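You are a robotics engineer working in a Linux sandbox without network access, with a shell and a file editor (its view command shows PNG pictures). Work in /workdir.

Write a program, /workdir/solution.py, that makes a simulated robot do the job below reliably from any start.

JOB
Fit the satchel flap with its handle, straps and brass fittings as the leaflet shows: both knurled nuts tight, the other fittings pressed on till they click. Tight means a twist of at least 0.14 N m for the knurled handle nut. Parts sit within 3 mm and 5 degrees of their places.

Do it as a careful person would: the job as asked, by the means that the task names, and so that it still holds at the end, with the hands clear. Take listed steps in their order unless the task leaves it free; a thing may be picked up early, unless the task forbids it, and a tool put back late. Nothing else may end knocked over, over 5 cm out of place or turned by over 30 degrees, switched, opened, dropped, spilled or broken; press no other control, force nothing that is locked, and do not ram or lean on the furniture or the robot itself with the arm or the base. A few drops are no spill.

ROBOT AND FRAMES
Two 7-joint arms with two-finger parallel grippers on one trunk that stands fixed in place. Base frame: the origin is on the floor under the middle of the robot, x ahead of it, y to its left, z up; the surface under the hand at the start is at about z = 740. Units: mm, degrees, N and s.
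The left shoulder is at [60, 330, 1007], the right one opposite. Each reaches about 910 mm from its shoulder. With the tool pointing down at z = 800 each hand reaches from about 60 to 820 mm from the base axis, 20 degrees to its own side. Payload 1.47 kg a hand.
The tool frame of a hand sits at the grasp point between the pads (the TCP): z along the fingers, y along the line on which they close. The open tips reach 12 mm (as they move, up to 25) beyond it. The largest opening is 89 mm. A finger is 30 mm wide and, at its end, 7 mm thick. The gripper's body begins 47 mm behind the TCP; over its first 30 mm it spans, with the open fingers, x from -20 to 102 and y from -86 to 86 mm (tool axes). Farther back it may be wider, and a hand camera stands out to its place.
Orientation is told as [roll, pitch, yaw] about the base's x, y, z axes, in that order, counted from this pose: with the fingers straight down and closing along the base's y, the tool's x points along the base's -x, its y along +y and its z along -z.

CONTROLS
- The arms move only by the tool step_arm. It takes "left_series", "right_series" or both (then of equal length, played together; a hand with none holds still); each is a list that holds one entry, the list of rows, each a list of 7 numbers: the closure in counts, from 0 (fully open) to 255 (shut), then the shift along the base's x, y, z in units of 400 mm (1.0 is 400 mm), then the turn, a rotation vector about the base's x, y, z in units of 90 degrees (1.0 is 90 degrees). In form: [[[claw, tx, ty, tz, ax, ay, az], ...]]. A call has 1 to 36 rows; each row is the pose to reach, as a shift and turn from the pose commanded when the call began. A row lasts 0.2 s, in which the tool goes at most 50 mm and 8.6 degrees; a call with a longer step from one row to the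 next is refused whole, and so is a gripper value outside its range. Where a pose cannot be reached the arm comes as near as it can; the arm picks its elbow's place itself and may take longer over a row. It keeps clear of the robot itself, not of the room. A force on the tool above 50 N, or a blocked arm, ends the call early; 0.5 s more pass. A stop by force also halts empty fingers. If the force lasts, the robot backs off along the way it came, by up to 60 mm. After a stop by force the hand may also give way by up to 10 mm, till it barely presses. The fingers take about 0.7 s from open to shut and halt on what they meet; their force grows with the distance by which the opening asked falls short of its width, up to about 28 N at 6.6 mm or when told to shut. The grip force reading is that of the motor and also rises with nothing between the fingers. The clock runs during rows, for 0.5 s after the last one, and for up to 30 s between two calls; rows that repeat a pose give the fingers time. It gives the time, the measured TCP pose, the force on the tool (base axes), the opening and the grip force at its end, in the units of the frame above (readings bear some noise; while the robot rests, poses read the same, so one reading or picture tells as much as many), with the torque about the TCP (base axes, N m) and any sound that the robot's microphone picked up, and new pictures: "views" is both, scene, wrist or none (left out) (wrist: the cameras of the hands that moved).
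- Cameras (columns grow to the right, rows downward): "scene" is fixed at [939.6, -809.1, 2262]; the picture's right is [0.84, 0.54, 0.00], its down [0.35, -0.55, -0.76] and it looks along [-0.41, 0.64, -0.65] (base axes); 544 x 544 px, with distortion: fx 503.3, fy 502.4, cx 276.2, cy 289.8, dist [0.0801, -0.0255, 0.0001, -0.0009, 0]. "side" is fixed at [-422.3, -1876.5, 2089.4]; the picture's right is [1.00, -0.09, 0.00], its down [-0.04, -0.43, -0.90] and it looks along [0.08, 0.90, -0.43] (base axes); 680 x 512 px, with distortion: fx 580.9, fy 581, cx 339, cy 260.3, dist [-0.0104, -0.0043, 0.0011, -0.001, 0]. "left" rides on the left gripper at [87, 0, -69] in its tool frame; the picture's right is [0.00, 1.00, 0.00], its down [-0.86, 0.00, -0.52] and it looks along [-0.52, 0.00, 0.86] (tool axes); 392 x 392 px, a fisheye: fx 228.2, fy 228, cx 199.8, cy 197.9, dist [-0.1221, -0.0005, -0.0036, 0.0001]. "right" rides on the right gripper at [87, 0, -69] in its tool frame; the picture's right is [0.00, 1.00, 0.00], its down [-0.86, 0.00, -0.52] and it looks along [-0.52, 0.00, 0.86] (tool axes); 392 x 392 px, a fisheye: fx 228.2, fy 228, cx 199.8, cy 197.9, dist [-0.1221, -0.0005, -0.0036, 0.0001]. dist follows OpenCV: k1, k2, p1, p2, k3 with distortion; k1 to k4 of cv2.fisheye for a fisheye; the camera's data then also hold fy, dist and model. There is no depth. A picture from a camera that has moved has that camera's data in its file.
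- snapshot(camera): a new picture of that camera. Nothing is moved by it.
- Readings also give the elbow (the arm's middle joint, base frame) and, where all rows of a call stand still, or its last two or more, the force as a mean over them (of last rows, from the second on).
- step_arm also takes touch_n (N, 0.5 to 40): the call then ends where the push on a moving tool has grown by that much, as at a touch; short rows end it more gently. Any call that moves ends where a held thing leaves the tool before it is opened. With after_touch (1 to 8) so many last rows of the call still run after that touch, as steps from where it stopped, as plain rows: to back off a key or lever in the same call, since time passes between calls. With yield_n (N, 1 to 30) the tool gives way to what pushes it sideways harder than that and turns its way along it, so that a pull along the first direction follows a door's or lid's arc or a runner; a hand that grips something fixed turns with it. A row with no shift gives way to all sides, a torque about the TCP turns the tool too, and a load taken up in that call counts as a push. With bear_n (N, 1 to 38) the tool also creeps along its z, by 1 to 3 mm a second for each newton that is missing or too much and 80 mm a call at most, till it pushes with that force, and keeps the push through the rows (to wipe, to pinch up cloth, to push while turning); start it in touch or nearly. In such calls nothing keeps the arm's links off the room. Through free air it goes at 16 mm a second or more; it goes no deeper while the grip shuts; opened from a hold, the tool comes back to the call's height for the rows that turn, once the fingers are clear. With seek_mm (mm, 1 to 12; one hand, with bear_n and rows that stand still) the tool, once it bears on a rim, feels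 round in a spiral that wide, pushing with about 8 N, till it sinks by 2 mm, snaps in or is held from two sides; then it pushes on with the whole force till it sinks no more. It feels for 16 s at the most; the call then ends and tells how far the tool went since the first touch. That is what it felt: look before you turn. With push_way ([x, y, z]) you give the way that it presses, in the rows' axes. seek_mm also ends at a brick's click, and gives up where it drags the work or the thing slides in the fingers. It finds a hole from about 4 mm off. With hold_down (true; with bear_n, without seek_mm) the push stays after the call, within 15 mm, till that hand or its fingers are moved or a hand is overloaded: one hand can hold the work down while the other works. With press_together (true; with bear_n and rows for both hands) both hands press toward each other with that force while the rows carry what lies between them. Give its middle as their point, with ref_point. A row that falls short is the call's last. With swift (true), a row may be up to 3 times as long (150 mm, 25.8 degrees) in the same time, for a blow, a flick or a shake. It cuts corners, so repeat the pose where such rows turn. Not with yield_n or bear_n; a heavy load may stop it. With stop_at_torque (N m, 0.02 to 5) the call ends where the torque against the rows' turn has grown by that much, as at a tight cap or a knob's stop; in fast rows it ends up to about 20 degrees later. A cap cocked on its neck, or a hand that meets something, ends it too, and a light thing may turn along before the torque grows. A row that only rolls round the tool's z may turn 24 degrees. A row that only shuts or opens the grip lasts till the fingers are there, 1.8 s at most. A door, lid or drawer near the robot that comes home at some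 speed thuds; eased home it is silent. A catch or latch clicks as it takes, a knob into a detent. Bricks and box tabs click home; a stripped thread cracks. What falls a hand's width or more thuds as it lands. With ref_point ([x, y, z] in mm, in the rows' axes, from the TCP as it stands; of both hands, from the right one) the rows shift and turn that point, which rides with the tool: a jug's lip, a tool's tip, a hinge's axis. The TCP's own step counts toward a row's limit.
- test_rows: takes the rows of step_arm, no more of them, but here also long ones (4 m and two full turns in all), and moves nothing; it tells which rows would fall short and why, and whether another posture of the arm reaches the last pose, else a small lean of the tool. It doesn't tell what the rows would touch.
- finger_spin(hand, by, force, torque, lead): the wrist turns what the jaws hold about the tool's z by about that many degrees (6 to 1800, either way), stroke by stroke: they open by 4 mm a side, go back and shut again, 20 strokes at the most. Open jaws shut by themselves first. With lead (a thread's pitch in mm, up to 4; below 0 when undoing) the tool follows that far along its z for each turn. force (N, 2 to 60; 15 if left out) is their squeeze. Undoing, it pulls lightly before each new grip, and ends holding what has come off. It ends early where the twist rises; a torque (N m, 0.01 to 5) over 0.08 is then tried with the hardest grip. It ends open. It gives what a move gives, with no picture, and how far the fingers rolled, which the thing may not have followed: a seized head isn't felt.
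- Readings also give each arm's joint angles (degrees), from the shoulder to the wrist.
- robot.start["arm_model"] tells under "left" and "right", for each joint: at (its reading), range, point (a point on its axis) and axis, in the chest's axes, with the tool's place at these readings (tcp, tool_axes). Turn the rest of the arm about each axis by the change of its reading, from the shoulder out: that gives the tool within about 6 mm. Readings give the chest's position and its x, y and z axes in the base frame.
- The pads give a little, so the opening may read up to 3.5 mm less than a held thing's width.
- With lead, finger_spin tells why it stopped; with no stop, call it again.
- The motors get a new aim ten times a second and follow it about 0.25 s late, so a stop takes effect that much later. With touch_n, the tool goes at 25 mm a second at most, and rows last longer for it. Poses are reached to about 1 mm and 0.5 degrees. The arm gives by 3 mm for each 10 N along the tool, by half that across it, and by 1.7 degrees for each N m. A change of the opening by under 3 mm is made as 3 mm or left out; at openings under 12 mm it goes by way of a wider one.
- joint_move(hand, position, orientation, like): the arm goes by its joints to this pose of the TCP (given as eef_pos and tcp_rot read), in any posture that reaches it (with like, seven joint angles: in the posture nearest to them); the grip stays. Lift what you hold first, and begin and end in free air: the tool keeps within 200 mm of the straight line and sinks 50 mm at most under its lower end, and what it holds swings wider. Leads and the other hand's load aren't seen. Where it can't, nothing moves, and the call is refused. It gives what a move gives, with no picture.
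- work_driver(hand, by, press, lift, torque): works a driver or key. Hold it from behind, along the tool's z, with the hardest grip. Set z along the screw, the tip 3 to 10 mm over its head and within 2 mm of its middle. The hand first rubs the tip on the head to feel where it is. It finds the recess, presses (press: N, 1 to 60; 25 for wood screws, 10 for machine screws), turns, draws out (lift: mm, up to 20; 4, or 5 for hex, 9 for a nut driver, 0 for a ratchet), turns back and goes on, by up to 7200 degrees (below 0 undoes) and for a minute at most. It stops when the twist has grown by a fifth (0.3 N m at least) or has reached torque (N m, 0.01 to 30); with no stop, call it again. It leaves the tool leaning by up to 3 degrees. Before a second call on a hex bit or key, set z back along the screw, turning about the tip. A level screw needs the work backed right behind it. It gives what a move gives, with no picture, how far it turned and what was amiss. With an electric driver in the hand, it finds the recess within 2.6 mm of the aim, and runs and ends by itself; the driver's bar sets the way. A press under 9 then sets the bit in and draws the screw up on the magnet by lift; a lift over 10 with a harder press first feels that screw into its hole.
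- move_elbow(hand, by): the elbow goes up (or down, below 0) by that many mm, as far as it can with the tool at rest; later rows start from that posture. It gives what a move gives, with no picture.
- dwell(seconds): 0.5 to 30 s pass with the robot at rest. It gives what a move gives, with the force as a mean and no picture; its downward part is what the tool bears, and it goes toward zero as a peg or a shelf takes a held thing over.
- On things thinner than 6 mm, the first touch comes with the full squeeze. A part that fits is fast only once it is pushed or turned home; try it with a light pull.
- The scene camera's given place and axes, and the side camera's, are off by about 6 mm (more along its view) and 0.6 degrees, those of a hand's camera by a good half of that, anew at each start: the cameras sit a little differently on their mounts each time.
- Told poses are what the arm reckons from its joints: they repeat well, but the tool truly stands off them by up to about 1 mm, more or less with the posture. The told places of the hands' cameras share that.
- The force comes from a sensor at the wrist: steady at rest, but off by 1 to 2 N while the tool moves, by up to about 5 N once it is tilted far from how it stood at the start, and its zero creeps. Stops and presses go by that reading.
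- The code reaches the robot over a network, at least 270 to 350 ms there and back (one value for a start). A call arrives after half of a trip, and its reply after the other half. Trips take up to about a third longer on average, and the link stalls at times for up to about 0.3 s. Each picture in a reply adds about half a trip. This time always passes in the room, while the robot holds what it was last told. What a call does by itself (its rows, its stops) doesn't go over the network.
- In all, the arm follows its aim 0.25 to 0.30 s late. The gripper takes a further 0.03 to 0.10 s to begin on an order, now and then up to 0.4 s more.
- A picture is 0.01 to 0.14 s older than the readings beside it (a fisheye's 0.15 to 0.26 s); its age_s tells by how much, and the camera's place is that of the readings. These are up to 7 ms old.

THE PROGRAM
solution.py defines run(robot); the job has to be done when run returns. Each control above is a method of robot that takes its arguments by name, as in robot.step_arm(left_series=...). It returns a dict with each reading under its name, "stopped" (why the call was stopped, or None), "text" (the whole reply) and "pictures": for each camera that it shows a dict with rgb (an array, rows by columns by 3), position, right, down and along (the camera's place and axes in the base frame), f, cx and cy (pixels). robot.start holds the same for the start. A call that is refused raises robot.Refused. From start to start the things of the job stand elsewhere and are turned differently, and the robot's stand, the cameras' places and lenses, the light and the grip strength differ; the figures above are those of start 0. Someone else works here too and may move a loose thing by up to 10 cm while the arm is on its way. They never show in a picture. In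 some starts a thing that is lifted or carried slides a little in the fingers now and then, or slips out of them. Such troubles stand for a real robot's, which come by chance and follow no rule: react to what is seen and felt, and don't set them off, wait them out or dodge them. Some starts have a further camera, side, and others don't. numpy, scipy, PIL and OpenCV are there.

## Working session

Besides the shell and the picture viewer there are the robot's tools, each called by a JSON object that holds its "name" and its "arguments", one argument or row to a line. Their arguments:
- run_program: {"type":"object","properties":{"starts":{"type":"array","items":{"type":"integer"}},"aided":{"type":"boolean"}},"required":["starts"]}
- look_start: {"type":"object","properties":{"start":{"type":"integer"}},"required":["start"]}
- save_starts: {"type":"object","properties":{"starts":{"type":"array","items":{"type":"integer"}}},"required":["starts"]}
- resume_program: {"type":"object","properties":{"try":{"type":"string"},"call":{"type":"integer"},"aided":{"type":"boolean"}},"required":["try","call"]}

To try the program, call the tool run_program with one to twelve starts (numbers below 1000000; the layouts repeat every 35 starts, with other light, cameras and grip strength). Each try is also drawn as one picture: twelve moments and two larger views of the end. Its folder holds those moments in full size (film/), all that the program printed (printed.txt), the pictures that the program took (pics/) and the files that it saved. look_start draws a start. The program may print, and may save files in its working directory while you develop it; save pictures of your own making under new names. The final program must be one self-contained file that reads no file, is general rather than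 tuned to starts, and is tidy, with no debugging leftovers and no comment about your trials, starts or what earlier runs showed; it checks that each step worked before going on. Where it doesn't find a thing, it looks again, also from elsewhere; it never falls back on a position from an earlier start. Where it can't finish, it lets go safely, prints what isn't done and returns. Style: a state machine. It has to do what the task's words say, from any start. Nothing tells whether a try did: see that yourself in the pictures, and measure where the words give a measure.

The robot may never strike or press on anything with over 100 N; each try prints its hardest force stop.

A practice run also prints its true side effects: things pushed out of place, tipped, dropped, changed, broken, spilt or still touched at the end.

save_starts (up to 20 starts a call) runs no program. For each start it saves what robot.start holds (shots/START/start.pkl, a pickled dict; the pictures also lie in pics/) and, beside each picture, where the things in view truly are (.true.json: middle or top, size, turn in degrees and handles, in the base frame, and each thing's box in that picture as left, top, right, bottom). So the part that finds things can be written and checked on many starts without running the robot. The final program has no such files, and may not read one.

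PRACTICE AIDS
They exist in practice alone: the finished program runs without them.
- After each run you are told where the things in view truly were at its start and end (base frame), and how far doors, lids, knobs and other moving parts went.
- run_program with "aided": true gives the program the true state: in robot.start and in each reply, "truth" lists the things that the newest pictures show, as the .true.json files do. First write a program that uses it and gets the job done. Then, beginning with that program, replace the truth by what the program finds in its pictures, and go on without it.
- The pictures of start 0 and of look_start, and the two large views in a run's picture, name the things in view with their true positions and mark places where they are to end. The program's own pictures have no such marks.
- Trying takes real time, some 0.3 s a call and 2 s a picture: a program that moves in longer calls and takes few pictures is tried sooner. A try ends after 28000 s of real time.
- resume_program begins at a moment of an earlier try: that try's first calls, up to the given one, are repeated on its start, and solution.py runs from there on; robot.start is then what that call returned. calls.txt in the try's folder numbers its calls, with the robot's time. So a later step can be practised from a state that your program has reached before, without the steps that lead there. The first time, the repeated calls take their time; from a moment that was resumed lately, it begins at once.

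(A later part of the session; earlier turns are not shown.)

```bash
cd /workdir && cmp solution.py dev/final_v4.txt && echo identical && python3 -m py_compile solution.py && echo compiles
```

```text
identical
compiles
```

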